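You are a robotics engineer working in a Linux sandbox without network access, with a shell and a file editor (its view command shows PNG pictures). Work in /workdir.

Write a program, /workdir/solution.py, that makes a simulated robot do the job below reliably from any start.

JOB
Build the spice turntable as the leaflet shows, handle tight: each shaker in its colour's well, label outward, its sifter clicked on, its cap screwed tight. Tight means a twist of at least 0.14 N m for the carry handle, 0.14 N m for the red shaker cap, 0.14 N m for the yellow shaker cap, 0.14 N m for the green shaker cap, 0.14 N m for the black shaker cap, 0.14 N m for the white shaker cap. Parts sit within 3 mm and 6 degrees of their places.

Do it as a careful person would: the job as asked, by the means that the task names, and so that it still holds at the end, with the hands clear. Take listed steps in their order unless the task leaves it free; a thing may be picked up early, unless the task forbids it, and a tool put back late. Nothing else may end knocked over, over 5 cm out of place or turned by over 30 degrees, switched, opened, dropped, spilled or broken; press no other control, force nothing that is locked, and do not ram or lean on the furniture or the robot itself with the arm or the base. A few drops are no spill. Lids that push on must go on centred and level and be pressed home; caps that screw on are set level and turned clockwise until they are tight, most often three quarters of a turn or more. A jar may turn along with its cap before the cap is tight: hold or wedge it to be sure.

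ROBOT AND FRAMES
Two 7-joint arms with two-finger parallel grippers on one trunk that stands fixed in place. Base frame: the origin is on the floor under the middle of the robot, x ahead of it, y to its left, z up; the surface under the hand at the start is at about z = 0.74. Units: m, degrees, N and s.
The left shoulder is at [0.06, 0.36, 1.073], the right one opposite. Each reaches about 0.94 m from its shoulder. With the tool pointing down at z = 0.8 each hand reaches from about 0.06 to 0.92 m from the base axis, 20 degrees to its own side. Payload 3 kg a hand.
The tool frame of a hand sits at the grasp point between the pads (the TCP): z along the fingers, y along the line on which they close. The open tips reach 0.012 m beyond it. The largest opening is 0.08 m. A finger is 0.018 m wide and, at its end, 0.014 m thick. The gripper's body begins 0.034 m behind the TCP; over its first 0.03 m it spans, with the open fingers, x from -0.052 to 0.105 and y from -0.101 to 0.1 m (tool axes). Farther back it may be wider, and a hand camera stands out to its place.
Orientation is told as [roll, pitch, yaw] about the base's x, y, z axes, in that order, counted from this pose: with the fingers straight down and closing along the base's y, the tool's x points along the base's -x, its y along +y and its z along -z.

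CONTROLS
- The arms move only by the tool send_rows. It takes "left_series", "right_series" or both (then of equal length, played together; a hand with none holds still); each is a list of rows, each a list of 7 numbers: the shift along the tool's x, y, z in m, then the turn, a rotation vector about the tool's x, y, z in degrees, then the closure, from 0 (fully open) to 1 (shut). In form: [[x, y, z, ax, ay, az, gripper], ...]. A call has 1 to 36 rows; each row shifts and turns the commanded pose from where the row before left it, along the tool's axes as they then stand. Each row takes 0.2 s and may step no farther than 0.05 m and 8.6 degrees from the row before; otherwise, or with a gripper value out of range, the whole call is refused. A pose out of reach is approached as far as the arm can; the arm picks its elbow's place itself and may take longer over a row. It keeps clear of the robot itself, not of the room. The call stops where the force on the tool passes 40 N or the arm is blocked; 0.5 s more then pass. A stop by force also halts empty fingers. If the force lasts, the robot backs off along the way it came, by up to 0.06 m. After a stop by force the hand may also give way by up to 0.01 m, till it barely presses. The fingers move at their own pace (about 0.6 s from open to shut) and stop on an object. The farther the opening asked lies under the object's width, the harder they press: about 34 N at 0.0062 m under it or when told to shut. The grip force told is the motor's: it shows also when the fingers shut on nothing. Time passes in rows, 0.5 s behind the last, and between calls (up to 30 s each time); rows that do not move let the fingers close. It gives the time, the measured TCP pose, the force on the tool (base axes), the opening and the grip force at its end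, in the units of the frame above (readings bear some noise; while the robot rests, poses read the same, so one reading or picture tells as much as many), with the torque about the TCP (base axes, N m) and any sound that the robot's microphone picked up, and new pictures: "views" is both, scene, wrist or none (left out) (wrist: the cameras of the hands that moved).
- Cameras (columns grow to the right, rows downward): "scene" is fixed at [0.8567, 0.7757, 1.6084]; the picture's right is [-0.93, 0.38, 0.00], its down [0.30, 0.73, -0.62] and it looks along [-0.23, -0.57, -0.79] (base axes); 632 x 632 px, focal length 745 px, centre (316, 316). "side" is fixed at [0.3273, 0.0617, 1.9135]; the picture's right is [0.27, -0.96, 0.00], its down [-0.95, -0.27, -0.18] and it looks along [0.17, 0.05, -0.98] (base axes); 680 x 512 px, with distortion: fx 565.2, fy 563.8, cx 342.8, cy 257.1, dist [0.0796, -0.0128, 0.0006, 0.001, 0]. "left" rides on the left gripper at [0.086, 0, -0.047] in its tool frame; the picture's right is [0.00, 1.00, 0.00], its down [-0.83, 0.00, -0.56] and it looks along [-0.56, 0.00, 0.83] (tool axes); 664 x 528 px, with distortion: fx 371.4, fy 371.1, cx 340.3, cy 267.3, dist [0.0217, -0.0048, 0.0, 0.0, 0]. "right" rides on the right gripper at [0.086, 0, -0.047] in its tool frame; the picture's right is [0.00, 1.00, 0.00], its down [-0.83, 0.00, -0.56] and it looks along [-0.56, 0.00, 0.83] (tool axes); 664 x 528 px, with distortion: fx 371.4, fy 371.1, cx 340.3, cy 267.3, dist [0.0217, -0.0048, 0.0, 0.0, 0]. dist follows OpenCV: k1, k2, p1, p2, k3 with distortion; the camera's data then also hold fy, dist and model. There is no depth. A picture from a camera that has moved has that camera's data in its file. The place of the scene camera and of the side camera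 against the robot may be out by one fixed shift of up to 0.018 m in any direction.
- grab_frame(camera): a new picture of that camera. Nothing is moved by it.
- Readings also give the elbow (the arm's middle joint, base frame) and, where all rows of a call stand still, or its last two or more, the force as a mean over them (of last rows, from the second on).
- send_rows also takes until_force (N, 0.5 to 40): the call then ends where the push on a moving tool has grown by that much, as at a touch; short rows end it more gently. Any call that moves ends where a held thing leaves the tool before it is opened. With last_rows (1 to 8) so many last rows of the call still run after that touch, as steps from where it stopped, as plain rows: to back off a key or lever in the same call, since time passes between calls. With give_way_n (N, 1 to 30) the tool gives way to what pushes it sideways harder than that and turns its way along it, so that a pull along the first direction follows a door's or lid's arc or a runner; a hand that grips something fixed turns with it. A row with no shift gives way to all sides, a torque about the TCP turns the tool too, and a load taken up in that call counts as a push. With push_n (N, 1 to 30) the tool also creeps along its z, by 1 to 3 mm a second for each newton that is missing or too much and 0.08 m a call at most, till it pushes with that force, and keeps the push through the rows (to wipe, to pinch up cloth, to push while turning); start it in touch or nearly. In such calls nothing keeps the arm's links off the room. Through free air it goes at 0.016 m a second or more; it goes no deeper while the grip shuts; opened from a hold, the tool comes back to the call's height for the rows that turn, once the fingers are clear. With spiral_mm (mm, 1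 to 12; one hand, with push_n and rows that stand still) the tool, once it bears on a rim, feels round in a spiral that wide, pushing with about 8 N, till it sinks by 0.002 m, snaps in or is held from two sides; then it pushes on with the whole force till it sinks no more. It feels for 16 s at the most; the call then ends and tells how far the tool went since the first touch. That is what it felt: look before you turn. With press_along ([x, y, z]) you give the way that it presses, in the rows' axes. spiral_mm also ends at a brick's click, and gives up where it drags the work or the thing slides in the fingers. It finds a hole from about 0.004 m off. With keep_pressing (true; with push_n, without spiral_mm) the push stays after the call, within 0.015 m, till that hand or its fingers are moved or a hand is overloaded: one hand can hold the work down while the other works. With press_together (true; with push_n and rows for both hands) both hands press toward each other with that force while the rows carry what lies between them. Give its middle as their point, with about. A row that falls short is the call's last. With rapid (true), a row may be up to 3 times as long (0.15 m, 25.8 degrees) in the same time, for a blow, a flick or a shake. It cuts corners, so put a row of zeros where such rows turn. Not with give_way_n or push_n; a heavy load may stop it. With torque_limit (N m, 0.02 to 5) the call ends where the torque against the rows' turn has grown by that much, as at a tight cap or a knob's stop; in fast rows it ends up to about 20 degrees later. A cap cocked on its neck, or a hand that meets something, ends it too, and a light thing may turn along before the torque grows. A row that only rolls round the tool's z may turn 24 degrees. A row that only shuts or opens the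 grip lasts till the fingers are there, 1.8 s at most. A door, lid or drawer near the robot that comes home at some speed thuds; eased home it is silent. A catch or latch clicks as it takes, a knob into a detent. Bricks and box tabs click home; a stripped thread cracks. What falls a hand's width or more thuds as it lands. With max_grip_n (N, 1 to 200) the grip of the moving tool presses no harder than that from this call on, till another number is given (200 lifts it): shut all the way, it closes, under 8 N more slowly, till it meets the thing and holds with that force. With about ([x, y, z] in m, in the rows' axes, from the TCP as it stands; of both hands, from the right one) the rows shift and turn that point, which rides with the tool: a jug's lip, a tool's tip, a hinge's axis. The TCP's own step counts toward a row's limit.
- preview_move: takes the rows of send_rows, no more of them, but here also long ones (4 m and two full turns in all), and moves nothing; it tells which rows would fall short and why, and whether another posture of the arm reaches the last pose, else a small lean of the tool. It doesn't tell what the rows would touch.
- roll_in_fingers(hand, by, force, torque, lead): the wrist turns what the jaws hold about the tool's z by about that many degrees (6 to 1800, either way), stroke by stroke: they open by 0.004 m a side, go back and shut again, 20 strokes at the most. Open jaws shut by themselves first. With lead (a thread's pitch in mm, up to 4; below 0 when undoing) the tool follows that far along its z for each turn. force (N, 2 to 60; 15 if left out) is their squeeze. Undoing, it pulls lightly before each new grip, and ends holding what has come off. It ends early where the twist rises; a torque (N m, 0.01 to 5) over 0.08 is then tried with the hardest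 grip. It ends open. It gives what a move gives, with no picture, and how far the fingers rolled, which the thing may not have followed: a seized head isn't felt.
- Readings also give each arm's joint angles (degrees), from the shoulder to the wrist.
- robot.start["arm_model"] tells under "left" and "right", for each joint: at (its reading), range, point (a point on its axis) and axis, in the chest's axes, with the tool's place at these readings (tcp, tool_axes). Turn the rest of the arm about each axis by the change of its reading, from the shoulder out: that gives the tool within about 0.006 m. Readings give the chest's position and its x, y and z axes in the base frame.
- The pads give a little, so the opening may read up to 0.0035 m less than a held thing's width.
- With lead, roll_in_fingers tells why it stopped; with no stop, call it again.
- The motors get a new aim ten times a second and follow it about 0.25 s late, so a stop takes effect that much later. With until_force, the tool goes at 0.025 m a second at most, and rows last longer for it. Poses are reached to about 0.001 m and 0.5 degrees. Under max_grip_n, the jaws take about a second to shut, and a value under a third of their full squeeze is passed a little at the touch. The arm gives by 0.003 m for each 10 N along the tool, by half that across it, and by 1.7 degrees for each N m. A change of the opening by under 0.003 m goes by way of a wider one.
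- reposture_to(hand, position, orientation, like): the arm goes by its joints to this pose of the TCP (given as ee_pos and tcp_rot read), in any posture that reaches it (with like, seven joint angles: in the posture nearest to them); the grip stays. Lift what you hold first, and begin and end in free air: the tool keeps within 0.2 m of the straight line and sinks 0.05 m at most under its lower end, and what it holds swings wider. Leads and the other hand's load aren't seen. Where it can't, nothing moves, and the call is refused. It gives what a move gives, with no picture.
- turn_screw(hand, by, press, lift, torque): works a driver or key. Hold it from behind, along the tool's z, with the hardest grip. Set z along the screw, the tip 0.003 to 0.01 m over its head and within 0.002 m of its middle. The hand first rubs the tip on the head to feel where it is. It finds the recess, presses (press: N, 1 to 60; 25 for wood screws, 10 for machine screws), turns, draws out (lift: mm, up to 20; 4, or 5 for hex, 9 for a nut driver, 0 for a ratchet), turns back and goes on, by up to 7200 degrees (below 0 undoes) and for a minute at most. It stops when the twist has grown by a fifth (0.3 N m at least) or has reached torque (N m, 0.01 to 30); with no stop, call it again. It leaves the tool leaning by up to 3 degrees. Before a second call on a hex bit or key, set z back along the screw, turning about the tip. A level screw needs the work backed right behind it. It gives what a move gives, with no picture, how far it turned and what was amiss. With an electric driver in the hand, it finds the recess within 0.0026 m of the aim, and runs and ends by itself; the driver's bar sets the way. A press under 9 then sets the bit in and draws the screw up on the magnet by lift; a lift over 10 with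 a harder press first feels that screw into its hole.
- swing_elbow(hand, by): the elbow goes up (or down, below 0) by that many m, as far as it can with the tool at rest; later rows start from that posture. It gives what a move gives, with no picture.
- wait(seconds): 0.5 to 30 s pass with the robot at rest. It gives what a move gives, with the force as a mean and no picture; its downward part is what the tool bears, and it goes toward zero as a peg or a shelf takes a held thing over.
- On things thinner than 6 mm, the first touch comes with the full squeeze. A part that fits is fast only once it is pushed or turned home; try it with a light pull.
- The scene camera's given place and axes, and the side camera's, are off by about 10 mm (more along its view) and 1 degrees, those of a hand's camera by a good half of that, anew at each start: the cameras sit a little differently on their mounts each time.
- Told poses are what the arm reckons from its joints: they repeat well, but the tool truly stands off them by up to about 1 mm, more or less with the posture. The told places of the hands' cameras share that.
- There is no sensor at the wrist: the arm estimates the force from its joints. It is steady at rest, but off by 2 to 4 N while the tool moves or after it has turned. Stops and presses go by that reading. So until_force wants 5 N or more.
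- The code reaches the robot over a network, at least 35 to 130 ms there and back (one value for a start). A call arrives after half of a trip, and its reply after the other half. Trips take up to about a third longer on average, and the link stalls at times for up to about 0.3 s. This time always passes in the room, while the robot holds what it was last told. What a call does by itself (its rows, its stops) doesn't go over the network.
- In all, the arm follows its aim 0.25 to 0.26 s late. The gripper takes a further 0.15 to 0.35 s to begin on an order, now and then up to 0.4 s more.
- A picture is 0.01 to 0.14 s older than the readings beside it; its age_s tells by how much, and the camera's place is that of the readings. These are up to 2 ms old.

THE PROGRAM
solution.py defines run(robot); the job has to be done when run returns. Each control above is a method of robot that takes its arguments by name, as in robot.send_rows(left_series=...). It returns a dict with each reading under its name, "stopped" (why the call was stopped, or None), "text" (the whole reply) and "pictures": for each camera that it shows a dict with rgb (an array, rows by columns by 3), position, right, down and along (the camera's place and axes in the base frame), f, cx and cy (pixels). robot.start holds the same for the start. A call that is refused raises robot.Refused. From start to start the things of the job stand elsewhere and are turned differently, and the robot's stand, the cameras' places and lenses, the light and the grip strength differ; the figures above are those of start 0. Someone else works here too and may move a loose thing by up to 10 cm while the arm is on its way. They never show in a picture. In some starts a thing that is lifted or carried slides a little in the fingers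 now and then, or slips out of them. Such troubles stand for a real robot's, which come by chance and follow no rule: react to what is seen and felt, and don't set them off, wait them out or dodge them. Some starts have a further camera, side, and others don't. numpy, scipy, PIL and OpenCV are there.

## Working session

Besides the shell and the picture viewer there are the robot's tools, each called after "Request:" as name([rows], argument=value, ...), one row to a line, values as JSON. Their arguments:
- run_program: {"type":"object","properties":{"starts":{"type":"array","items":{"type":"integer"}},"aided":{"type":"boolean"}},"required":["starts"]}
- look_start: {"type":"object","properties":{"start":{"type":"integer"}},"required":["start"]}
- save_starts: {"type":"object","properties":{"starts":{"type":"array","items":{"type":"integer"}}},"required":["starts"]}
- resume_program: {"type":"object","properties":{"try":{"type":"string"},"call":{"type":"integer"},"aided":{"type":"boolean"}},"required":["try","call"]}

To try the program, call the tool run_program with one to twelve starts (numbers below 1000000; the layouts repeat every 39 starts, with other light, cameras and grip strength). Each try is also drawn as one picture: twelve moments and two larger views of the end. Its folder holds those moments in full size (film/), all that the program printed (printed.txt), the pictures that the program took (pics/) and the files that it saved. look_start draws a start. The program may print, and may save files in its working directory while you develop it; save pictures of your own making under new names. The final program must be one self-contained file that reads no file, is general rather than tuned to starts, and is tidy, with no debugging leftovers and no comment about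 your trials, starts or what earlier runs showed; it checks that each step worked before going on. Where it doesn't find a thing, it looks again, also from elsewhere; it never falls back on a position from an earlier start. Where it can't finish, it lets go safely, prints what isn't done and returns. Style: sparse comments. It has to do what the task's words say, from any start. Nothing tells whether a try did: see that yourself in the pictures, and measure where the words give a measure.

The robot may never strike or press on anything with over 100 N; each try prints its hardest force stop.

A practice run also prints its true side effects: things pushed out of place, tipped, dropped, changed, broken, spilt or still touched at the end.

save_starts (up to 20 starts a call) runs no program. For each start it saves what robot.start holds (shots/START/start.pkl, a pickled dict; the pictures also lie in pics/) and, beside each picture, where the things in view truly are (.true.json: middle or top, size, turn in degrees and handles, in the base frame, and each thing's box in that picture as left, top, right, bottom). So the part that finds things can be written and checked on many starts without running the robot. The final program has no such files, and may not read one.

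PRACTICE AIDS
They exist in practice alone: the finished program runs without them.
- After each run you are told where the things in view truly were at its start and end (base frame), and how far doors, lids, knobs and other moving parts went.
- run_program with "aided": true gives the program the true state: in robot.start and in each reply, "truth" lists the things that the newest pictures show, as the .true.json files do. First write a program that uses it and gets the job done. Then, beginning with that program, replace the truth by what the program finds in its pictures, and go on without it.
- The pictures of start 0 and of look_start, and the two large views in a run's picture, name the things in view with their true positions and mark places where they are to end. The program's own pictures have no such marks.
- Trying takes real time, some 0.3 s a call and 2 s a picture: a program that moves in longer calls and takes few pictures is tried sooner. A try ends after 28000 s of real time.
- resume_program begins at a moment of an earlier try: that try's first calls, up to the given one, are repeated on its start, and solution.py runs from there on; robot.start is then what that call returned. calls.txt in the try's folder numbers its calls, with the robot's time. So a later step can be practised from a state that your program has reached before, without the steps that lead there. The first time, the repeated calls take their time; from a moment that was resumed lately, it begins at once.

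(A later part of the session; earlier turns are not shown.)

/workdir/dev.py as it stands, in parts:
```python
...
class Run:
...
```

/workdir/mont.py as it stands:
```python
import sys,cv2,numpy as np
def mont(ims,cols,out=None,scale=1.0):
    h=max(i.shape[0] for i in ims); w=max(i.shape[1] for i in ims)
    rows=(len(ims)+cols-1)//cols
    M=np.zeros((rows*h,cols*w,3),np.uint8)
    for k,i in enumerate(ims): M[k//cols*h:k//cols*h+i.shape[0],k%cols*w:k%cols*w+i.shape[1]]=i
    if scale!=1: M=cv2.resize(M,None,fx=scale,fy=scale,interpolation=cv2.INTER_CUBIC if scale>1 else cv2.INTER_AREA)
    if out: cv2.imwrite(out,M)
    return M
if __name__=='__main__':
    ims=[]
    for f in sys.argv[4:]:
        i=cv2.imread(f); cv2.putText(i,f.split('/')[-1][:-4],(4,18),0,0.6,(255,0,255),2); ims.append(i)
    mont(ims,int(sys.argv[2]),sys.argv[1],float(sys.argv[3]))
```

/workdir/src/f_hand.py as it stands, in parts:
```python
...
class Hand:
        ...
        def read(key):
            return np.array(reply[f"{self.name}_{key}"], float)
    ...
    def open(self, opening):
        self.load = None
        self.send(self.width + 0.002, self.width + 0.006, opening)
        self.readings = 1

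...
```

Request:
run_program(starts=[78,79,80,81,82,83,84,85,88,91], aided=true)

```text
start 78: the program ran to its end; ended at 1119 s after 966 calls; force stops 0; side effects: none; picture: runs/052_start78/film.png
truly, at the start (base frame, m): turntable foot middle [0.69, 0.12, 0.784], turned -90.0 degrees; bearing ring middle [0.706, 0.27, 0.756], turned 61.0 degrees; turntable deck middle [0.668, 0.475, 0.766], turned -122.0 degrees; chili shaker middle [0.46, 0.032, 0.781], turned 119.0 degrees; mustard shaker middle [0.744, -0.063, 0.793], turned -4.0 degrees; dill shaker middle [0.455, -0.238, 0.785], turned -54.0 degrees; pepper shaker middle [0.594, 0.286, 0.793], turned -28.0 degrees; garlic shaker middle [0.462, 0.207, 0.781], turned 112.0 degrees; red sifter middle [0.406, 0.095, 0.744], turned 83.0 degrees; red shaker cap middle [0.563, 0.051, 0.762], turned -168.0 degrees; yellow sifter middle [0.335, -0.006, 0.744], turned -1.0 degrees; yellow shaker cap middle [0.625, -0.275, 0.757], turned -149.0 degrees; green sifter middle [0.665, -0.013, 0.756], turned -28.0 degrees; green shaker cap middle [0.769, -0.293, 0.75], turned 42.0 degrees; black sifter middle [0.693, -0.224, 0.756], turned -90.0 degrees; black shaker cap middle [0.602, -0.179, 0.762], turned -23.0 degrees
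truly, at the end (base frame, m): turntable foot middle [0.692, 0.12, 0.784], turned -90.0 degrees; turntable deck middle [0.692, 0.12, 0.793], turned -167.0 degrees; chili shaker middle [0.678, 0.181, 0.827], turned -169.0 degrees; mustard shaker middle [0.63, 0.126, 0.827], turned -97.0 degrees; dill shaker middle [0.668, 0.063, 0.827], turned -25.0 degrees; pepper shaker middle [0.739, 0.08, 0.827], turned 47.0 degrees; garlic shaker middle [0.745, 0.152, 0.827], turned 119.0 degrees; red sifter middle [0.678, 0.181, 0.867], turned 80.0 degrees; red shaker cap middle [0.678, 0.181, 0.864], turned 8.0 degrees; yellow sifter middle [0.63, 0.126, 0.867], turned 28.0 degrees; yellow shaker cap middle [0.63, 0.126, 0.864], turned 178.0 degrees; green sifter middle [0.668, 0.063, 0.867], turned -75.0 degrees; green shaker cap middle [0.668, 0.063, 0.864], turned 26.0 degrees; black sifter middle [0.739, 0.08, 0.867], turned -33.0 degrees; black shaker cap middle [0.739, 0.08, 0.864], turned -60.0 degrees; white sifter middle [0.745, 0.152, 0.867], turned -170.0 degrees
The turntable is built.
sim 1119.1 real 2874 cpu 79 calls 966

start 79: the program ran to its end; ended at 1925 s after 1672 calls; force stops 0; side effects: none; picture: runs/052_start79/film.png
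truly, at the start (base frame, m): turntable foot middle [0.69, 0.07, 0.784], turned -90.0 degrees; bearing ring middle [0.74, 0.205, 0.756], turned -90.0 degrees; turntable deck middle [0.611, 0.401, 0.766], turned -31.0 degrees; chili shaker middle [0.463, 0.185, 0.781], turned 15.0 degrees; mustard shaker middle [0.453, 0.011, 0.781], turned 30.0 degrees; dill shaker middle [0.539, -0.362, 0.781], turned -126.0 degrees; pepper shaker middle [0.611, 0.189, 0.793], turned 139.0 degrees; garlic shaker middle [0.509, -0.138, 0.793], turned -124.0 degrees; red sifter middle [0.619, -0.229, 0.756], turned -148.0 degrees; red shaker cap middle [0.693, -0.123, 0.762], turned 130.0 degrees; yellow sifter middle [0.582, 0.059, 0.756], turned 179.0 degrees; yellow shaker cap middle [0.461, -0.245, 0.75], turned -50.0 degrees; green sifter middle [0.591, -0.081, 0.756], turned 108.0 degrees; green shaker cap middle [0.745, -0.06, 0.762], turned -90.0 degrees; black sifter middle [0.723, -0.273, 0.756], turned 158.0 degrees; black shaker cap middle [0.828, -0.219, 0.75], turned 72.0 degrees
truly, at the end (base frame, m): turntable foot middle [0.688, 0.04, 0.784], turned -90.0 degrees; turntable deck middle [0.688, 0.039, 0.793], turned -29.0 degrees; chili shaker middle [0.658, -0.015, 0.827], turned -29.0 degrees; mustard shaker middle [0.47, -0.048, 0.767], turned 1.0 degrees; dill shaker middle [0.744, 0.065, 0.827], turned 115.0 degrees; pepper shaker middle [0.681, 0.101, 0.827], turned -172.0 degrees; garlic shaker middle [0.627, 0.05, 0.827], turned -102.0 degrees; red sifter middle [0.619, -0.229, 0.756], turned -148.0 degrees; red shaker cap middle [0.693, -0.124, 0.762], turned 130.0 degrees; yellow sifter middle [0.349, -0.069, 0.744], turned -105.0 degrees; yellow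 shaker cap middle [0.461, -0.245, 0.75], turned -50.0 degrees; green sifter middle [0.548, -0.15, 0.756], turned 138.0 degrees; green shaker cap middle [0.37, -0.17, 0.761], turned -30.0 degrees; black sifter middle [0.723, -0.273, 0.756], turned 158.0 degrees; black shaker cap middle [0.828, -0.219, 0.75], turned 72.0 degrees; white sifter middle [0.349, 0.11, 0.744], turned -168.0 degrees
Stopped: the yellow shaker could not be taken up
Not fitted: yellow shaker, red sifter, yellow sifter, green sifter, black sifter, white sifter, red cap, yellow cap, green cap, black cap, white cap, handle
sim 1924.8 real 3395 cpu 306 calls 1672

start 80: the program ran to its end; ended at 2540 s after 1853 calls; force stops 0; side effects: none; picture: runs/052_start80/film.png
truly, at the start (base frame, m): turntable foot middle [0.658, 0.157, 0.784], turned -179.0 degrees; bearing ring middle [0.74, 0.305, 0.756], turned -90.0 degrees; turntable deck middle [0.705, 0.534, 0.766], turned 30.0 degrees; chili shaker middle [0.419, 0.137, 0.761], turned -52.0 degrees; mustard shaker middle [0.517, 0.37, 0.793], turned 25.0 degrees; dill shaker middle [0.417, 0.055, 0.761], turned -69.0 degrees; pepper shaker middle [0.679, 0.029, 0.793], turned -107.0 degrees; garlic shaker middle [0.501, -0.238, 0.781], turned -79.0 degrees; red sifter middle [0.834, -0.131, 0.744], turned 128.0 degrees; red shaker cap middle [0.459, -0.104, 0.75], turned 45.0 degrees; yellow sifter middle [0.348, 0.151, 0.744], turned 65.0 degrees; yellow shaker cap middle [0.717, -0.246, 0.75], turned 178.0 degrees; green sifter middle [0.548, -0.095, 0.756], turned 34.0 degrees; green shaker cap middle [0.662, -0.172, 0.762], turned 10.0 degrees; black sifter middle [0.613, 0.01, 0.756], turned -24.0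 degrees; black shaker cap middle [0.642, -0.094, 0.762], turned 163.0 degrees
truly, at the end (base frame, m): turntable foot middle [0.603, 0.217, 0.784], turned -178.0 degrees; bearing ring middle [0.604, 0.217, 0.774], turned -104.0 degrees; turntable deck middle [0.604, 0.217, 0.793], turned 15.0 degrees; chili shaker middle [0.419, 0.137, 0.761], turned -52.0 degrees; mustard shaker middle [0.517, 0.37, 0.793], turned 25.0 degrees; dill shaker middle [0.417, 0.055, 0.761], turned -69.0 degrees; pepper shaker middle [0.679, 0.029, 0.793], turned -107.0 degrees; garlic shaker middle [0.501, -0.238, 0.781], turned -79.0 degrees; red sifter middle [0.834, -0.131, 0.744], turned 128.0 degrees; red shaker cap middle [0.459, -0.104, 0.75], turned 45.0 degrees; yellow sifter middle [0.348, 0.151, 0.744], turned 65.0 degrees; yellow shaker cap middle [0.717, -0.246, 0.75], turned 178.0 degrees; green sifter middle [0.548, -0.095, 0.756], turned 34.0 degrees; green shaker cap middle [0.662, -0.172, 0.762], turned 10.0 degrees; black sifter middle [0.613, 0.01, 0.756], turned -24.0 degrees; black shaker cap middle [0.642, -0.094, 0.762], turned 163.0 degrees
Stopped: the black shaker is not to be seen
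Not fitted: red shaker, yellow shaker, green shaker, black shaker, white shaker, red sifter, yellow sifter, green sifter, black sifter, white sifter, red cap, yellow cap, green cap, black cap, white cap, handle
sim 2539.8 real 5010 cpu 2112 calls 1853

start 81: the program ran to its end; ended at 1207 s after 1020 calls; force stops 0; side effects: none; picture: runs/052_start81/film.png
truly, at the start (base frame, m): turntable foot middle [0.69, 0.22, 0.784], turned -90.0 degrees; bearing ring middle [0.74, 0.355, 0.756], turned -90.0 degrees; turntable deck middle [0.685, 0.498, 0.766], turned -90.0 degrees; chili shaker middle [0.417, 0.41, 0.761], turned -120.0 degrees; mustard shaker middle [0.545, 0.15, 0.793], turned -148.0 degrees; dill shaker middle [0.659, -0.216, 0.781], turned -175.0 degrees; pepper shaker middle [0.444, 0.292, 0.781], turned -25.0 degrees; garlic shaker middle [0.651, -0.057, 0.793], turned 119.0 degrees; red sifter middle [0.883, -0.157, 0.744], turned 151.0 degrees; red shaker cap middle [0.782, -0.037, 0.762], turned -55.0 degrees; yellow sifter middle [0.509, 0.259, 0.756], turned -170.0 degrees; yellow shaker cap middle [0.754, -0.181, 0.75], turned 179.0 degrees; green sifter middle [0.624, 0.031, 0.756], turned -59.0 degrees; green shaker cap middle [0.614, 0.111, 0.762], turned 92.0 degrees; black sifter middle [0.428, 0.07, 0.744], turned -64.0 degrees; black shaker cap middle [0.519, -0.173, 0.757], turned -13.0 degrees
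truly, at the end (base frame, m): turntable foot middle [0.688, 0.22, 0.784], turned -90.0 degrees; bearing ring middle [0.689, 0.22, 0.774], turned -92.0 degrees; turntable deck middle [0.688, 0.221, 0.793], turned -130.0 degrees; chili shaker middle [0.641, 0.261, 0.827], turned -132.0 degrees; mustard shaker middle [0.635, 0.188, 0.827], turned -60.0 degrees; dill shaker middle [0.703, 0.16, 0.827], turned 11.0 degrees; pepper shaker middle [0.75, 0.216, 0.827], turned 84.0 degrees; garlic shaker middle [0.712, 0.278, 0.827], turned 156.0 degrees; red sifter middle [0.641, 0.261, 0.867], turned 110.0 degrees; red shaker cap middle [0.641, 0.261, 0.864], turned -113.0 degrees; yellow sifter middle [0.635, 0.188, 0.867], turned 178.0 degrees; yellow shaker cap middle [0.635, 0.188, 0.864], turned 93.0 degrees; green sifter middle [0.703, 0.16, 0.867], turned -58.0 degrees; green shaker cap middle [0.703, 0.16, 0.864], turned 27.0 degrees; black sifter middle [0.75, 0.216, 0.867], turned -32.0 degrees; black shaker cap middle [0.75, 0.216, 0.864], turned -40.0 degrees
The turntable is built.
sim 1206.5 real 3099 cpu 101 calls 1020

start 82: the program ran to its end; ended at 1366 s after 1177 calls; force stops 0; side effects: none; picture: runs/052_start82/film.png
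truly, at the start (base frame, m): turntable foot middle [0.74, 0.22, 0.784], turned -90.0 degrees; bearing ring middle [0.719, 0.352, 0.756], turned -88.0 degrees; turntable deck middle [0.735, 0.498, 0.766], turned -90.0 degrees; chili shaker middle [0.506, 0.302, 0.781], turned -55.0 degrees; mustard shaker middle [0.567, 0.406, 0.793], turned -163.0 degrees; dill shaker middle [0.614, 0.16, 0.793], turned -112.0 degrees; pepper shaker middle [0.616, 0.236, 0.793], turned -55.0 degrees; garlic shaker middle [0.656, -0.004, 0.793], turned 37.0 degrees; red sifter middle [0.49, -0.043, 0.744], turned 42.0 degrees; red shaker cap middle [0.522, 0.05, 0.756], turned 2.0 degrees; yellow sifter middle [0.583, -0.041, 0.756], turned -32.0 degrees; yellow shaker cap middle [0.734, -0.182, 0.75], turned 21.0 degrees; green sifter middle [0.737, 0.036, 0.756], turned 151.0 degrees; green shaker cap middle [0.795, 0.09, 0.762], turned -90.0 degrees; black sifter middle [0.802, -0.019, 0.756], turned 68.0 degrees; black shaker cap middle [0.657, -0.174, 0.757], turned 43.0 degrees
truly, at the end (base frame, m): turntable foot middle [0.742, 0.219, 0.784], turned -91.0 degrees; bearing ring middle [0.743, 0.219, 0.774], turned -107.0 degrees; turntable deck middle [0.742, 0.219, 0.793], turned -131.0 degrees; chili shaker middle [0.696, 0.261, 0.827], turned -133.0 degrees; mustard shaker middle [0.689, 0.188, 0.827], turned -61.0 degrees; dill shaker middle [0.756, 0.159, 0.827], turned 11.0 degrees; pepper shaker middle [0.804, 0.214, 0.827], turned 83.0 degrees; garlic shaker middle [0.767, 0.277, 0.827], turned 155.0 degrees; red sifter middle [0.696, 0.261, 0.867], turned 0.0 degrees; red shaker cap middle [0.696, 0.261, 0.864], turned -142.0 degrees; yellow sifter middle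 [0.689, 0.188, 0.867], turned -28.0 degrees; yellow shaker cap middle [0.689, 0.188, 0.864], turned -48.0 degrees; green sifter middle [0.756, 0.159, 0.867], turned 108.0 degrees; green shaker cap middle [0.756, 0.159, 0.864], turned 177.0 degrees; black sifter middle [0.804, 0.214, 0.867], turned 131.0 degrees; black shaker cap middle [0.804, 0.214, 0.864], turned -27.0 degrees
The turntable is built.
sim 1365.7 real 3410 cpu 86 calls 1177

start 83: the program ran to its end; ended at 1629 s after 1427 calls; force stops 0; side effects: none; picture: runs/052_start83/film.png
truly, at the start (base frame, m): turntable foot middle [0.69, 0.12, 0.784], turned -90.0 degrees; bearing ring middle [0.472, 0.243, 0.752], turned -85.0 degrees; turntable deck middle [0.659, 0.398, 0.766], turned -113.0 degrees; chili shaker middle [0.45, -0.172, 0.781], turned -74.0 degrees; mustard shaker middle [0.491, 0.335, 0.793], turned 110.0 degrees; dill shaker middle [0.414, -0.089, 0.761], turned -169.0 degrees; pepper shaker middle [0.412, 0.001, 0.761], turned 18.0 degrees; garlic shaker middle [0.574, -0.132, 0.793], turned 20.0 degrees; red sifter middle [0.804, -0.236, 0.751], turned -33.0 degrees; red shaker cap middle [0.667, -0.157, 0.762], turned -63.0 degrees; yellow sifter middle [0.759, -0.009, 0.756], turned -68.0 degrees; yellow shaker cap middle [0.555, -0.307, 0.75], turned -111.0 degrees; green sifter middle [0.646, -0.232, 0.756], turned -172.0 degrees; green shaker cap middle [0.766, -0.313, 0.75], turned -25.0 degrees; black sifter middle [0.51, -0.147, 0.756], turned -107.0 degrees; black shaker cap middle [0.703, -0.073, 0.762], turned 90.0 degrees
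truly, at the end (base frame, m): turntable foot middle [0.691, 0.119, 0.784], turned -90.0 degrees; bearing ring middle [0.692, 0.119, 0.774], turned 17.0 degrees; turntable deck middle [0.692, 0.12, 0.793], turned -150.0 degrees; chili shaker middle [0.661, 0.173, 0.827], turned -151.0 degrees; mustard shaker middle [0.631, 0.107, 0.827], turned -80.0 degrees; dill shaker middle [0.685, 0.058, 0.827], turned -8.0 degrees; pepper shaker middle [0.748, 0.095, 0.827], turned 64.0 degrees; garlic shaker middle [0.733, 0.166, 0.827], turned 136.0 degrees; red sifter middle [0.661, 0.173, 0.867], turned 62.0 degrees; red shaker cap middle [0.661, 0.173, 0.864], turned -108.0 degrees; yellow sifter middle [0.631, 0.107, 0.867], turned 21.0 degrees; yellow shaker cap middle [0.631, 0.107, 0.864], turned -165.0 degrees; green sifter middle [0.685, 0.058, 0.867], turned -144.0 degrees; green shaker cap middle [0.685, 0.058, 0.864], turned -50.0 degrees; black sifter middle [0.748, 0.095, 0.867], turned -95.0 degrees; black shaker cap middle [0.748, 0.095, 0.864], turned 65.0 degrees
The turntable is built.
sim 1629.2 real 3950 cpu 109 calls 1427

start 84: the program ran to its end; ended at 1331 s after 1124 calls; force stops 0; side effects: none; picture: runs/052_start84/film.png
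truly, at the start (base frame, m): turntable foot middle [0.69, 0.27, 0.784], turned -90.0 degrees; bearing ring middle [0.523, 0.434, 0.756], turned 141.0 degrees; turntable deck middle [0.721, 0.629, 0.766], turned 178.0 degrees; chili shaker middle [0.608, 0.387, 0.793], turned 52.0 degrees; mustard shaker middle [0.413, 0.122, 0.761], turned 97.0 degrees; dill shaker middle [0.608, 0.142, 0.793], turned 51.0 degrees; pepper shaker middle [0.445, 0.215, 0.781], turned 16.0 degrees; garlic shaker middle [0.677, 0.039, 0.793], turned 86.0 degrees; red sifter middle [0.532, 0.244, 0.756], turned -145.0 degrees; red shaker cap middle [0.471, -0.119, 0.75], turned -135.0 degrees; yellow sifter middle [0.536, -0.067, 0.756], turned -39.0 degrees; yellow shaker cap middle [0.654, -0.158, 0.75], turned -116.0 degrees; green sifter middle [0.624, -0.02, 0.756], turned -23.0 degrees; green shaker cap middle [0.685, 0.143, 0.762], turned -62.0 degrees; black sifter middle [0.751, 0.061, 0.756], turned -145.0 degrees; black shaker cap middle [0.811, -0.013, 0.75], turned -123.0 degrees
truly, at the end (base frame, m): turntable foot middle [0.689, 0.271, 0.784], turned -91.0 degrees; turntable deck middle [0.689, 0.271, 0.793], turned 119.0 degrees; chili shaker middle [0.743, 0.301, 0.827], turned 118.0 degrees; mustard shaker middle [0.677, 0.332, 0.827], turned -170.0 degrees; dill shaker middle [0.628, 0.278, 0.827], turned -97.0 degrees; pepper shaker middle [0.663, 0.214, 0.827], turned -25.0 degrees; garlic shaker middle [0.734, 0.229, 0.827], turned 47.0 degrees; red sifter middle [0.743, 0.301, 0.867], turned 153.0 degrees; red shaker cap middle [0.743, 0.301, 0.864], turned -147.0 degrees; yellow sifter middle [0.677, 0.332, 0.867], turned -26.0 degrees; yellow shaker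 cap middle [0.677, 0.332, 0.864], turned -179.0 degrees; green sifter middle [0.628, 0.278, 0.867], turned -24.0 degrees; green shaker cap middle [0.628, 0.278, 0.864], turned 101.0 degrees; black sifter middle [0.663, 0.214, 0.867], turned 154.0 degrees; black shaker cap middle [0.663, 0.214, 0.864], turned 102.0 degrees; white sifter middle [0.734, 0.229, 0.867], turned -86.0 degrees
The turntable is built.
sim 1330.8 real 3353 cpu 93 calls 1124

start 85: the program ran to its end; ended at 1415 s after 1117 calls; force stops 0; side effects: none; picture: runs/052_start85/film.png
truly, at the start (base frame, m): turntable foot middle [0.69, 0.17, 0.784], turned -90.0 degrees; bearing ring middle [0.74, 0.305, 0.756], turned -90.0 degrees; turntable deck middle [0.744, 0.526, 0.766], turned 67.0 degrees; chili shaker middle [0.492, 0.394, 0.793], turned 41.0 degrees; mustard shaker middle [0.59, 0.039, 0.793], turned 36.0 degrees; dill shaker middle [0.705, -0.273, 0.781], turned -22.0 degrees; pepper shaker middle [0.436, 0.142, 0.781], turned 174.0 degrees; garlic shaker middle [0.513, 0.11, 0.793], turned 18.0 degrees; red sifter middle [0.579, 0.173, 0.756], turned -14.0 degrees; red shaker cap middle [0.464, 0.019, 0.75], turned -54.0 degrees; yellow sifter middle [0.862, -0.091, 0.744], turned -152.0 degrees; yellow shaker cap middle [0.437, -0.12, 0.75], turned 146.0 degrees; green sifter middle [0.579, -0.247, 0.744], turned 93.0 degrees; green shaker cap middle [0.755, 0.044, 0.762], turned -78.0 degrees; black sifter middle [0.627, -0.184, 0.756], turned -141.0 degrees; black shaker cap middle [0.492, -0.248, 0.75], turned 100.0 degrees
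truly, at the end (base frame, m): turntable foot middle [0.69, 0.175, 0.784], turned -95.0 degrees; bearing ring middle [0.69, 0.175, 0.774], turned -112.0 degrees; turntable deck middle [0.69, 0.175, 0.793], turned 25.0 degrees; chili shaker middle [0.716, 0.119, 0.827], turned 22.0 degrees; mustard shaker middle [0.752, 0.183, 0.827], turned 95.0 degrees; dill shaker middle [0.702, 0.236, 0.827], turned 167.0 degrees; pepper shaker middle [0.636, 0.206, 0.827], turned -121.0 degrees; garlic shaker middle [0.644, 0.133, 0.827], turned -49.0 degrees; red sifter middle [0.716, 0.119, 0.867], turned 54.0 degrees; red shaker cap middle [0.716, 0.119, 0.864], turned 92.0 degrees; yellow sifter middle [0.752, 0.183, 0.867], turned -77.0 degrees; yellow shaker cap middle [0.752, 0.183, 0.864], turned 161.0 degrees; green sifter middle [0.702, 0.236, 0.867], turned 145.0 degrees; green shaker cap middle [0.702, 0.236, 0.864], turned 165.0 degrees; black sifter middle [0.636, 0.206, 0.867], turned -118.0 degrees; black shaker cap middle [0.636, 0.206, 0.864], turned 48.0 degrees
The turntable is built.
sim 1414.6 real 3265 cpu 112 calls 1117

start 88: the program ran to its end; ended at 1483 s after 1250 calls; force stops 0; side effects: none; picture: runs/052_start88/film.png
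truly, at the start (base frame, m): turntable foot middle [0.734, 0.044, 0.784], turned 85.0 degrees; bearing ring middle [0.804, 0.2, 0.756], turned 147.0 degrees; turntable deck middle [0.649, 0.375, 0.766], turned 66.0 degrees; chili shaker middle [0.559, 0.152, 0.793], turned 84.0 degrees; mustard shaker middle [0.608, -0.101, 0.793], turned -176.0 degrees; dill shaker middle [0.504, -0.132, 0.781], turned 65.0 degrees; pepper shaker middle [0.622, 0.162, 0.793], turned 2.0 degrees; garlic shaker middle [0.558, -0.343, 0.781], turned 126.0 degrees; red sifter middle [0.483, -0.239, 0.744], turned -128.0 degrees; red shaker cap middle [0.785, -0.132, 0.762], turned -15.0 degrees; yellow sifter middle [0.887, -0.236, 0.744], turned 19.0 degrees; yellow shaker cap middle [0.865, -0.322, 0.75], turned 83.0 degrees; green sifter middle [0.631, -0.206, 0.756], turned -45.0 degrees; green shaker cap middle [0.805, -0.212, 0.762], turned 11.0 degrees; black sifter middle [0.674, -0.11, 0.756], turned 105.0 degrees; black shaker cap middle [0.659, -0.322, 0.758], turned -80.0 degrees
truly, at the end (base frame, m): turntable foot middle [0.733, 0.042, 0.784], turned 85.0 degrees; bearing ring middle [0.733, 0.042, 0.774], turned 129.0 degrees; turntable deck middle [0.732, 0.043, 0.793], turned -15.0 degrees; chili shaker middle [0.716, -0.017, 0.827], turned -16.0 degrees; mustard shaker middle [0.784, 0.009, 0.827], turned 55.0 degrees; dill shaker middle [0.78, 0.082, 0.827], turned 128.0 degrees; pepper shaker middle [0.71, 0.101, 0.827], turned -161.0 degrees; garlic shaker middle [0.67, 0.04, 0.827], turned -88.0 degrees; red sifter middle [0.716, -0.017, 0.867], turned -82.0 degrees; red shaker cap middle [0.716, -0.017, 0.864], turned -7.0 degrees; yellow sifter middle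 [0.784, 0.009, 0.867], turned -109.0 degrees; yellow shaker cap middle [0.784, 0.009, 0.864], turned -152.0 degrees; green sifter middle [0.78, 0.082, 0.867], turned 1.0 degrees; green shaker cap middle [0.78, 0.082, 0.864], turned -58.0 degrees; black sifter middle [0.71, 0.101, 0.867], turned 126.0 degrees; black shaker cap middle [0.71, 0.101, 0.864], turned -138.0 degrees
The turntable is built.
sim 1483.2 real 3520 cpu 157 calls 1250

start 91: the program ran to its end; ended at 366 s after 335 calls; force stops 0; side effects: shaker dill is still touched; picture: runs/052_start91/film.png
truly, at the start (base frame, m): turntable foot middle [0.69, 0.17, 0.784], turned -90.0 degrees; bearing ring middle [0.67, 0.313, 0.756], turned -14.0 degrees; turntable deck middle [0.636, 0.503, 0.766], turned 124.0 degrees; chili shaker middle [0.522, -0.067, 0.793], turned 68.0 degrees; mustard shaker middle [0.46, 0.089, 0.781], turned -20.0 degrees; dill shaker middle [0.457, 0.242, 0.781], turned 23.0 degrees; pepper shaker middle [0.529, 0.338, 0.793], turned -177.0 degrees; garlic shaker middle [0.511, -0.188, 0.793], turned 13.0 degrees; red sifter middle [0.718, -0.269, 0.744], turned -103.0 degrees; red shaker cap middle [0.61, -0.262, 0.75], turned -157.0 degrees; yellow sifter middle [0.456, 0.168, 0.744], turned -106.0 degrees; yellow shaker cap middle [0.739, -0.168, 0.762], turned 79.0 degrees; green sifter middle [0.658, -0.141, 0.756], turned -89.0 degrees; green shaker cap middle [0.642, -0.053, 0.762], turned -149.0 degrees; black sifter middle [0.646, 0.011, 0.756], turned 107.0 degrees; black shaker cap middle [0.839, -0.095, 0.75], turned -96.0 degrees
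truly, at the end (base frame, m): turntable foot middle [0.69, 0.17, 0.784], turned -90.0 degrees; bearing ring middle [0.69, 0.17, 0.774], turned -13.0 degrees; turntable deck middle [0.69, 0.171, 0.793], turned 104.0 degrees; chili shaker middle [0.522, -0.067, 0.793], turned 68.0 degrees; mustard shaker middle [0.459, 0.089, 0.781], turned -20.0 degrees; dill shaker middle [0.454, 0.65, 0.781], turned 65.0 degrees; pepper shaker middle [0.529, 0.338, 0.793], turned -177.0 degrees; garlic shaker middle [0.511, -0.188, 0.793], turned 13.0 degrees; red sifter middle [0.718, -0.269, 0.744], turned -103.0 degrees; red shaker cap middle [0.61, -0.262, 0.75], turned -157.0 degrees; yellow sifter middle [0.456, 0.168, 0.744], turned -106.0 degrees; yellow shaker cap middle [0.739, -0.168, 0.762], turned 79.0 degrees; green sifter middle [0.658, -0.141, 0.756], turned -89.0 degrees; green shaker cap middle [0.642, -0.053, 0.762], turned -149.0 degrees; black sifter middle [0.646, 0.011, 0.756], turned 107.0 degrees; black shaker cap middle [0.839, -0.095, 0.75], turned -96.0 degrees
Stopped: something is in the way under the green shaker
The hands are not clear: something is in the way under the green shaker
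Not fitted: red shaker, yellow shaker, green shaker, black shaker, white shaker, red sifter, yellow sifter, green sifter, black sifter, white sifter, red cap, yellow cap, green cap, black cap, white cap, handle
sim 366.0 real 894 cpu 50 calls 335
```

```bash
cd /workdir; awk '$1>=150' runs/052_start91/log.txt | cut -c1-190 | head -90
```

```text
150 154 pick deck left tool [0.635 0.504 0.775] swivel 5 lean [-0. -0.  0.] open 0.038
153 156   confirm deck [0.3 0.2 0.0] 0.85 1
156 158   confirm deck [0.1 -0.2 -0.0] 0.84 1
156 158   confirm deck [-0.1 0.1 0.0] 0.84 2
156 158   seen False deck [0.636 0.504 0.766] tilt 0 match 0.84 err [-0.3 1.0 -0.1] tilt 0 dyaw -0
159 162   shut 0.028 [-3.1 -1.5  2.7]
164 167   hold deck [-0.1 0.1 -0.2] [0.1 -0.4 0.2] [-0.  -0.1 -0. ] 0.85 0.85 true-seen ('[-0.0 -0.7 -0.1]', 0) 
165 168   above [0.2 0.0 39.3]
167 172    press 2.4 [-2.6  1.8  3.9] False
168 172   down 1.3 [0.1 0.4 1.3]
171 175   follow [0.5 0.2 1.0] deck [0.691 0.171 0.793] tilt 0 match 0.84 err [0.5 -0.1 -0.3] tilt 0 dyaw -0
180 181   base deck [0.0 0.1 0.1] -0.0 0.71 3
180 181   true deck [0.69  0.171 0.792] tilt 0 match 0.84 err [0.3 0.1 -1.2] tilt 0 dyaw -0
180 181 checkpoint
181 181 pick green shaker left tool [0.457 0.243 0.796] swivel -7 lean [0. 0. 0.] open 0.058
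184 185   confirm green shaker [0.2 -0.5 0.0] 0.57 1
187 187   confirm green shaker [-0.3 -0.0 -0.0] 0.6 1
187 187   confirm green shaker [0.1 -0.0 -0.0] 0.57 2
187 187   seen False green shaker [0.457 0.243 0.781] tilt 0 match 0.57 err [-0.0 0.5 -0.3] tilt 0 dyaw -0
190 192   shut 0.042 [-0.3  0.6  0.4]
198 201   hold green shaker [-0.1 -0.3 -0.2] [-3.2 0.3 7.6] [-0.  -4.3 -1.7] 0.66 0.4 true-seen ('[-0.3 -0.0 21.0]', 1) SLID
198 201 TROUBLE the green shaker does not sit well in the fingers
200 202   hold green shaker [-0.1 -0.3 -0.2] [-3.1 0.0 7.3] [ 0.  -4.5 -1.1] 0.66 0.4 true-seen ('[0.0 0.5 20.8]', 1) SLID
201 202 set down green shaker [0.431 0.45  0.803] swivel 1 lean [2. 4. 0.]
206 214    press 2.5 [-2.3 -1.1  7.3] False
207 215 TROUBLE something is in the way under the green shaker
209 216   hold green shaker [-0.1 -0.3 -0.2] [0.4 -0.0 0.2] [ 0.   0.2 -0.1] 0.4 0.36 true-seen ('[-0.4 -0.1 20.6]', 4) 
210 216 set down green shaker [0.551 0.49  0.815] swivel -1 lean [2. 4. 0.]
215 224    press 2.4 [-1.2  0.8  4.3] False
216 224 TROUBLE something is in the way under the green shaker
218 226   hold green shaker [-0.1 -0.3 -0.2] [0.1 -0.0 0.2] [ 0.  -0.1 -0.1] 0.4 0.32 true-seen ('[-0.3 -1.2 21.2]', 4) 
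219 226 set down green shaker [0.651 0.43  0.815] swivel -7 lean [3. 3. 0.]
224 235    press 2.5 [-1.4 -1.7  4.1] False
225 236 TROUBLE something is in the way under the green shaker
227 237   hold green shaker [-0.1 -0.3 -0.2] [0.1 0.1 0.2] [-0.  -0.1  0. ] 0.4 0.34 true-seen ('[-0.6 -0.1 20.6]', 4) 
228 237 set down green shaker [0.431 0.51  0.803] swivel -8 lean [2. 4. 0.]
233 245    press 2.4 [-2.2  0.3  5.4] False
234 246 TROUBLE something is in the way under the green shaker
236 247   hold green shaker [-0.1 -0.3 -0.2] [0.2 0.5 0.3] [ 0.  -0.1  0.2] 0.4 0.37 true-seen ('[-1.0 -1.0 20.3]', 4) 
236 247   untwist left [ 33.  -2. -55. 154. -10.  30. -44.]
238 250    now [ -3. -22. -17. 145. -11.  60. -44.]
239 250 set down green shaker [ 0.349 -0.011  0.803] swivel -9 lean [ 4. -1.  0.]
244 260    press 2.5 [-0.8  2.   5.1] False
245 261 TROUBLE something is in the way under the green shaker
247 262   hold green shaker [-0.1 -0.3 -0.2] [3.7 -0.2 9.1] [0.  0.1 1.1] 0.4 0.36 true-seen ('[-5.0 -0.1 13.7]', 1) SLID
248 262 set down green shaker [0.615 0.468 0.824] swivel 4 lean [2. 4. 0.]
253 272    press 2.5 [-1.8  0.8  3.6] False
254 273 TROUBLE something is in the way under the green shaker
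256 274   hold green shaker [-0.1 -0.3 -0.2] [-0.0 0.2 0.1] [-0.   0.   0.1] 0.36 0.3 true-seen ('[-5.1 -0.6 14.2]', 1) 
257 274 set down green shaker [0.395 0.549 0.812] swivel 1 lean [1. 4. 0.]
262 283    press 2.5 [-1.6 -1.1  4.4] False
263 284 TROUBLE something is in the way under the green shaker
265 285   hold green shaker [-0.1 -0.3 -0.2] [0.3 0.2 0.1] [-0.   0.1  0.2] 0.36 0.32 true-seen ('[-4.9 -0.2 13.7]', 1) 
266 285 set down green shaker [0.694 0.467 0.824] swivel -9 lean [3. 3. 0.]
271 294    press 2.4 [-2.   0.6  3.8] False
272 294 TROUBLE something is in the way under the green shaker
274 296   hold green shaker [-0.1 -0.3 -0.2] [-0.2 0.3 0.1] [-0.  -0.2  0.1] 0.36 0.29 true-seen ('[-5.3 -0.9 17.7]', 1) 
275 296 set down green shaker [0.435 0.589 0.812] swivel -1 lean [1. 4. 0.]
280 305    press 2.5 [-0.8 -0.3  6.2] False
281 305 TROUBLE something is in the way under the green shaker
283 306   hold green shaker [-0.1 -0.3 -0.2] [0.1 0.5 -0.0] [-0.   0.1  0.3] 0.36 0.33 true-seen ('[-4.9 -0.3 17.4]', 0) 
284 306 set down green shaker [0.355 0.589 0.812] swivel -8 lean [1. 4. 0.]
289 315    press 2.5 [-1.4 -1.1  5.8] False
290 316 TROUBLE something is in the way under the green shaker
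292 317   hold green shaker [-0.1 -0.3 -0.2] [0.2 0.4 -0.1] [-0.   0.2  0.3] 0.36 0.34 true-seen ('[-5.8 -1.0 17.6]', 0) 
293 317 set down green shaker [0.495 0.609 0.812] swivel 0 lean [1. 4. 0.]
298 325    press 2.5 [-1.6 -1.4  4.7] False
299 326 TROUBLE something is in the way under the green shaker
301 327   hold green shaker [-0.1 -0.3 -0.2] [0.2 0.5 -0.1] [-0.   0.3  0.2] 0.36 0.35 true-seen ('[-4.9 -0.4 17.3]', 0) 
302 327 set down green shaker [0.555 0.609 0.812] swivel 4 lean [1. 4. 0.]
307 334    press 2.5 [-1.9 -0.8  4.9] False
308 335 TROUBLE something is in the way under the green shaker
310 336   hold green shaker [-0.1 -0.3 -0.2] [0.2 0.4 -0.1] [-0.   0.3  0.2] 0.36 0.34 true-seen ('[-5.4 -0.5 17.4]', 0) 
311 336 set down green shaker [0.395 0.629 0.812] swivel -8 lean [1. 4. 0.]
316 345    press 2.8 [-2.4 -1.8  4. ] False
317 345 TROUBLE something is in the way under the green shaker
319 346   hold green shaker [-0.1 -0.3 -0.2] [0.3 0.3 -0.1] [-0.   0.2  0.2] 0.36 0.37 true-seen ('[-5.5 -0.9 17.3]', 0) 
320 346 set down green shaker [0.615 0.608 0.812] swivel -9 lean [2. 4. 0.]
325 355    press 2.5 [0.9 0.6 4. ] False
326 356 TROUBLE something is in the way under the green shaker
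328 357   hold green shaker [-0.1 -0.3 -0.2] [0.4 0.2 0.0] [-0.   0.3  0.1] 0.36 0.35 true-seen ('[-5.0 -0.4 17.4]', 0) 
329 357 set down green shaker [0.455 0.649 0.812] swivel -6 lean [1. 4. 0.]
334 365    press 2.5 [-2.   1.3  4.9] False
335 366 TROUBLE something is in the way under the green shaker
335 366 END
```

```bash
cd /workdir && head -75 runs/052_start80/log.txt | cut -c1-170; grep TROUBLE runs/052_start80/log.txt
```

```text
68 51   untwist right [ 72.  62. -51.  69.  47.  69.  70.]
70 54    now [ 56.  34. -22.  76.  13.  72.  84.]
96 74 foot top 0.7721038394638763 [ 0.06 -0.43 -0.14 -0.22  0.07 -0.03  0.42 -0.08 -0.79  0.55 -0.47  0.43  0.13]
96 74 mount [0.7 -5.9 -0.2] [-0.34  0.04 -0.03] 28
96 74 mount [4.3 -3.0 -5.9] [ 0.27 -0.47  0.37] 28
96 74 TROUBLE the foot is not to be seen
99 108   untwist right [ 23. -51. -50. 150. -39.  72.  19.]
101 111    now [-45. -33.  11. 153.   7.  59. -19.]
167 162   untwist left [ 17. -47. -46. 151. -34.  70.  15.]
169 165    now [-42. -33.   8. 153.   5.  60. -18.]
174 171   untwist left [-41.   4.  56. 130.  -4.  48.  93.]
176 175    now [  9.  -3.   6. 126.   0.  56.  90.]
197 188 foot top 0.7714379195438749 [ 0.04 -0.48 -0.1  -0.28  0.14 -0.08  0.43 -0.14 -0.66  0.41 -0.48  0.6   0.21]
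197 188 mount [0.4 -5.9 0.0] [-0.37  0.13 -0.07] 28
197 188 mount [4.3 -2.7 -5.3] [ 0.28 -0.48  0.59] 28
197 188 look into cap [ 0.459 -0.103  0.75 ] tilt 0 match 0.62
197 188   untwist right [ 25. -53. -51. 150. -41.  74.  21.]
199 222    now [-42. -33.   8. 153.   5.  60. -18.]
213 233 refound red cap [ 0.459 -0.103  0.75 ] tilt 0 match 0.82 err [0.2 0.9 0.2] tilt 0 dyaw 0
213 233 look into sifter [0.612 0.01  0.756] tilt 0 match 0.61
213 233   untwist left [ 30. -59. -55. 149. -45.  79.  24.]
215 238    now [-42. -33.   8. 153.   5.  60. -18.]
215 238   untwist right [ -26.    4.   56.  142.  -21.   33. -105.]
217 242    now [  47.  -10.  -14.  136.  -14.   49. -112.]
219 245    stop right  [0.5 -0.5 -3.1] [ 0.2 -0.3  0. ] [0.3 0.3 0.5]
221 248    stop left  [1.6 -1.2 -3.3] [ 0.1 -0.1  0.1] [-1.4  0.6  0.5]
231 254 refound black sifter [0.612 0.01  0.756] tilt 0 match 0.72 err [-0.9 0.1 0.5] tilt 0 dyaw 0
231 254 look into shaker [0.516 0.37  0.793] tilt 0 match 0.41
231 254   untwist left [-13.  41.  53. 100. -50.  58. -92.]
233 258    now [  37.   20.   -6.   98.   -8.   58. -116.]
303 318 review ['black shaker', 'white shaker']
303 318 look into shaker [0.511 0.368 0.793] tilt 0 match 0.30
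315 356 look into shaker [ 0.272 -0.509  0.765] tilt 87 match 0.20
379 422 review ['black shaker', 'white shaker']
379 422 look into yellow shaker [0.516 0.37  0.793] tilt 0 match 0.45 err [-1.1 0.1 -0.0] tilt 0 dyaw 91
391 460 look into green shaker [0.414 0.054 0.761] tilt 90 match 0.44 err [-2.8 -1.2 -0.3] tilt 90 dyaw 1
403 484 found board [0.639 0.171 0.746] tilt 0 match 0.55
403 484 found leaflet [0.882 0.171 0.874] tilt 60 match 0.84
403 484 found foot [0.603 0.217 0.782] tilt 0 match 0.60 err [-0.5 0.5 -1.7] tilt 0 dyaw -0
403 484 found deck [0.704 0.534 0.766] tilt 0 match 0.66 err [-1.0 0.3 0.1] tilt 0 dyaw 0
403 484 found ring [0.739 0.306 0.757] tilt 0 match 0.84 err [-0.9 0.5 0.6] tilt 0 dyaw 0
403 484 found yellow cap [ 0.718 -0.245  0.748] tilt 0 match 0.84 err [0.6 1.5 -1.8] tilt 0 dyaw -0
403 484 found green cap [ 0.662 -0.171  0.761] tilt 0 match 0.65 err [0.2 1.1 -0.7] tilt 0 dyaw 0
403 484 found black cap [ 0.642 -0.093  0.762] tilt 0 match 0.67 err [-0.3 0.7 -0.0] tilt 0 dyaw -0
403 484 found white cap [ 0.779 -0.217  0.757] tilt 22 match 0.67
403 484 found handle [0.448 0.259 0.796] tilt 0 match 0.69
403 484 found red sifter [ 0.833 -0.13   0.745] tilt 0 match 0.72 err [-0.6 0.8 0.9] tilt 0 dyaw -0
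403 484 found yellow sifter [0.347 0.15  0.745] tilt 0 match 0.71 err [-0.6 -0.6 0.6] tilt 0 dyaw 0
403 484 found green sifter [ 0.548 -0.095  0.756] tilt 0 match 0.62 err [-0.2 0.4 0.2] tilt 0 dyaw 0
403 484 found white sifter [ 0.581 -0.215  0.751] tilt 34 match 0.75
403 484 found yellow shaker [ 0.501 -0.237  0.78 ] tilt 0 match 0.57 err [-15.7 -607.1 -12.9] tilt 0 dyaw 77
403 484 found green shaker [0.679 0.029 0.793] tilt 0 match 0.45 err [261.5 -25.5 32.2] tilt 90 dyaw -128
403 484 found red shaker [0.419 0.137 0.761] tilt 89 match 0.48 err [-0.3 -0.1 0.2] tilt 90 dyaw -1
403 484 found red cap [ 0.459 -0.103  0.75 ] tilt 0 match 0.82 err [0.2 0.9 0.2] tilt 0 dyaw 0
403 484 found black sifter [0.612 0.01  0.756] tilt 0 match 0.72 err [-0.9 0.1 0.5] tilt 0 dyaw 0
403 484 label yellow shaker [-0. -0. nan nan]
403 484 label green shaker [0.01 0.25 0.    nan]
403 484 label red shaker [ nan 0.04 0.01  nan]
403 484 checkpoint
409 509   confirm foot [0.0 -0.4 -0.0] 0.71 2
410 509 pick ring left tool [0.739 0.306 0.766] swivel 19 lean [0. 0. 0.] open 0.072
413 511   confirm ring [-0.0 -0.2 -0.0] 0.82 1
416 513   confirm ring [0.0 0.1 -0.0] 0.88 1
416 513   confirm ring [-0.0 -0.1 -0.0] 0.85 2
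416 513   seen False ring [0.739 0.305 0.757] tilt 0 match 0.85 err [-0.9 0.4 0.5] tilt 0 dyaw 0
419 517   shut 0.0552 [-0.7  0.7 -0.5]
427 522   hold ring [-0.1 -0.4 -0.1] [-0.0 -0.2 0.2] [ 0.  0. -0.] 0.86 0.82 true-seen ('[-0.9 0.9 0.3]', 0) 
427 522   base foot [0.1 0.2 -0.1] -0.0 0.65 2
427 522   true foot [0.603 0.217 0.782] tilt 0 match 0.71 err [-0.4 0.3 -1.8] tilt 0 dyaw -0
428 523   above [-0.2 -0.4 49.0]
430 527    press 2.4 [-1.  -0.8  5.3] False
431 528   down 1.3 [-0.3 0.1 1.3]
434 531   follow [0.2 -0.5 1.1] ring [0.603 0.217 0.774] tilt 0 match 0.88 err [-0.2 -0.2 0.3] tilt 0 dyaw 0
434 531 checkpoint
440 534   confirm foot [-0.1 -0.2 -0.1] 0.75 2
96 74 TROUBLE the foot is not to be seen
641 790 TROUBLE the black shaker is not to be seen
819 1038 TROUBLE the black shaker is not to be seen
988 1271 TROUBLE the black shaker is not to be seen
1170 1542 TROUBLE the black shaker is not to be seen
1351 1806 TROUBLE the black shaker is not to be seen
1520 2046 TROUBLE the black shaker is not to be seen
1694 2301 TROUBLE the black shaker is not to be seen
1849 2520 TROUBLE the black shaker is not to be seen
```

```bash
cd /workdir && grep -E "TROUBLE|HEARD|SLID|set down|pick|spin" runs/052_start79/log.txt | cut -c1-130 | head -70
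```

```text
98 78 TROUBLE the foot was moved while it was measured
205 226 pick green cap right tool [ 0.745 -0.06   0.767] swivel -100 lean [ 0. -0.  0.] open 0.058
218 238 set down green cap [ 0.369 -0.11   0.755] swivel 6 lean [-0. -0.  0.]
220 240 TROUBLE the green cap slipped out of the fingers
242 263 pick white sifter left tool [0.53  0.092 0.765] swivel -16 lean [-0.  0.  0.] open 0.05
255 280 set down white sifter [0.349 0.11  0.753] swivel -4 lean [0. 0. 0.]
266 294 pick yellow sifter left tool [0.582 0.059 0.765] swivel -89 lean [-0. -0.  0.] open 0.05
279 306 set down yellow sifter [ 0.35  -0.069  0.753] swivel -4 lean [-0.  0.  0.]
292 336 pick green cap right tool [ 0.732 -0.129  0.779] swivel 86 lean [-15. -26.   0.] open 0.058
305 348 set down green cap [ 0.368 -0.172  0.767] swivel -16 lean [-26.  15.   0.]
323 374 pick ring left tool [0.74  0.205 0.765] swivel 29 lean [-0.  0.  0.] open 0.072
354 403 pick deck left tool [0.611 0.401 0.775] swivel -5 lean [-0.  0.  0.] open 0.038
388 434 pick white shaker left tool [ 0.508 -0.139  0.808] swivel -31 lean [-0.  0.  0.] open 0.058
418 461 pick green shaker right tool [ 0.539 -0.362  0.796] swivel 9 lean [-0.  0.  0.] open 0.058
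431 472 set down green shaker [ 0.549 -0.17   0.807] swivel -6 lean [-0.  0.  0.]
442 488 pick green shaker left tool [ 0.549 -0.17   0.808] swivel 62 lean [0. 0. 0.] open 0.058
467 514 pick red shaker left tool [0.462 0.185 0.796] swivel -6 lean [-0. -0.  0.] open 0.058
492 538 pick black shaker left tool [0.611 0.189 0.808] swivel 20 lean [-0.  0.  0.] open 0.058
526 571 pick yellow shaker left tool [0.452 0.011 0.796] swivel -154 lean [-0.  0.  0.] open 0.058
539 585 TROUBLE the yellow shaker slipped out of the fingers
566 625 pick handle left tool [ 0.513 -0.016  0.852] swivel -5 lean [-0. -0.  0.] open 0.048
579 650 set down handle [0.449 0.19  0.841] swivel -6 lean [ 0. -0.  0.]
589 664 pick yellow sifter left tool [ 0.349 -0.07   0.753] swivel -19 lean [0. 0. 0.] open 0.05
602 676 set down yellow sifter [ 0.349 -0.009  0.754] swivel 22 lean [ 0. -0.  0.]
615 697 pick green sifter right tool [ 0.591 -0.081  0.765] swivel -27 lean [ 0. -0.  0.] open 0.05
628 708 set down green sifter [ 0.549 -0.15   0.765] swivel 7 lean [ 0. -0.  0.]
639 720 pick yellow sifter right tool [ 0.349 -0.01   0.753] swivel 25 lean [0. 0. 0.] open 0.05
654 738 set down yellow sifter [ 0.349 -0.07   0.754] swivel -15 lean [ 0. -0.  0.]
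667 758 pick yellow sifter left tool [ 0.349 -0.07   0.753] swivel -19 lean [0. 0. 0.] open 0.05
680 768 set down yellow sifter [ 0.349 -0.01   0.753] swivel -23 lean [-0. -0.  0.]
693 788 pick yellow sifter right tool [ 0.349 -0.01   0.753] swivel 25 lean [0. 0. 0.] open 0.05
706 798 set down yellow sifter [ 0.349 -0.07   0.753] swivel -15 lean [-0. -0.  0.]
715 812 TROUBLE the yellow shaker could not be taken up
720 819 pick yellow sifter left tool [ 0.349 -0.07   0.753] swivel -19 lean [0. 0. 0.] open 0.05
733 831 set down yellow sifter [ 0.35  -0.01   0.753] swivel -23 lean [ 0. -0.  0.]
746 851 pick yellow sifter right tool [ 0.349 -0.01   0.753] swivel 25 lean [0. 0. 0.] open 0.05
759 861 set down yellow sifter [ 0.349 -0.07   0.754] swivel -15 lean [ 0. -0.  0.]
772 881 pick yellow sifter left tool [ 0.349 -0.07   0.753] swivel -19 lean [0. 0. 0.] open 0.05
785 892 set down yellow sifter [ 0.35  -0.009  0.753] swivel 22 lean [ 0. -0.  0.]
800 915 pick yellow sifter right tool [ 0.349 -0.01   0.753] swivel 25 lean [0. 0. 0.] open 0.05
813 925 set down yellow sifter [ 0.349 -0.069  0.754] swivel -15 lean [0. 0. 0.]
826 944 pick yellow sifter left tool [ 0.349 -0.07   0.753] swivel -19 lean [0. 0. 0.] open 0.05
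839 956 set down yellow sifter [ 0.349 -0.009  0.753] swivel 22 lean [-0. -0.  0.]
852 976 pick yellow sifter right tool [ 0.349 -0.01   0.753] swivel 25 lean [0. 0. 0.] open 0.05
865 987 set down yellow sifter [ 0.349 -0.07   0.754] swivel -15 lean [ 0. -0.  0.]
874 1000 TROUBLE the yellow shaker could not be taken up
879 1007 pick yellow sifter left tool [ 0.349 -0.07   0.753] swivel -19 lean [0. 0. 0.] open 0.05
892 1018 set down yellow sifter [ 0.349 -0.01   0.753] swivel -23 lean [-0.  0.  0.]
905 1036 pick yellow sifter right tool [ 0.349 -0.01   0.753] swivel 25 lean [0. 0. 0.] open 0.05
918 1047 set down yellow sifter [ 0.349 -0.07   0.753] swivel -30 lean [ 0. -0.  0.]
931 1067 pick yellow sifter left tool [ 0.349 -0.07   0.753] swivel -19 lean [0. 0. 0.] open 0.05
944 1078 set down yellow sifter [ 0.35  -0.009  0.753] swivel -23 lean [ 0. -0.  0.]
957 1096 pick yellow sifter right tool [ 0.349 -0.01   0.753] swivel 25 lean [0. 0. 0.] open 0.05
970 1108 set down yellow sifter [ 0.349 -0.07   0.753] swivel -30 lean [ 0. -0.  0.]
983 1127 pick yellow sifter left tool [ 0.349 -0.07   0.753] swivel -19 lean [0. 0. 0.] open 0.05
996 1138 set down yellow sifter [ 0.349 -0.009  0.754] swivel 22 lean [-0. -0.  0.]
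1009 1157 pick yellow sifter right tool [ 0.349 -0.01   0.753] swivel 25 lean [0. 0. 0.] open 0.05
1022 1168 set down yellow sifter [ 0.349 -0.07   0.754] swivel -15 lean [0. 0. 0.]
1031 1181 TROUBLE the yellow shaker could not be taken up
1036 1188 pick yellow sifter left tool [ 0.349 -0.07   0.753] swivel -19 lean [0. 0. 0.] open 0.05
1049 1198 set down yellow sifter [ 0.35  -0.01   0.753] swivel -23 lean [-0.  0.  0.]
1062 1217 pick yellow sifter right tool [ 0.349 -0.01   0.753] swivel 25 lean [0. 0. 0.] open 0.05
1075 1227 set down yellow sifter [ 0.349 -0.07   0.753] swivel -15 lean [ 0. -0.  0.]
1088 1247 pick yellow sifter left tool [ 0.349 -0.07   0.753] swivel -19 lean [0. 0. 0.] open 0.05
1101 1257 set down yellow sifter [ 0.349 -0.01   0.754] swivel -23 lean [-0.  0.  0.]
1116 1280 pick yellow sifter right tool [ 0.349 -0.01   0.753] swivel 25 lean [0. 0. 0.] open 0.05
1129 1290 set down yellow sifter [ 0.349 -0.07   0.753] swivel -15 lean [ 0. -0.  0.]
1142 1309 pick yellow sifter left tool [ 0.349 -0.07   0.753] swivel -19 lean [0. 0. 0.] open 0.05
1155 1320 set down yellow sifter [ 0.35  -0.01   0.753] swivel -23 lean [-0. -0.  0.]
1168 1338 pick yellow sifter right tool [ 0.349 -0.01   0.753] swivel 25 lean [0. 0. 0.] open 0.05
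```

```bash
cd /workdir && cat > t15.py <<'E'
exec(open('dev.py').read())
R=Run('052_start80'); ims=[]
cs=[c for c in sorted(R.v) if 96<c<=197]
print(cs)
for c in (cs[1],cs[2],cs[10],cs[11]): ims.append(cv2.imread(R.files[c]))
R=Run('052_start91')
for c in (191,198): ims.append(cv2.imread(R.files[c]))
cv2.imwrite('v/o.png',cv2.resize(np.vstack([np.hstack(ims[:3]),np.hstack(ims[3:])]),None,fx=.85,fy=.85,interpolation=cv2.INTER_AREA))
E
python3 t15.py
```

```text
[106, 109, 112, 115, 118, 121, 124, 127, 132, 135, 138, 141, 144, 147, 150, 153, 158, 161, 164, 167, 174, 179, 182, 185, 188, 191, 194, 197]
```

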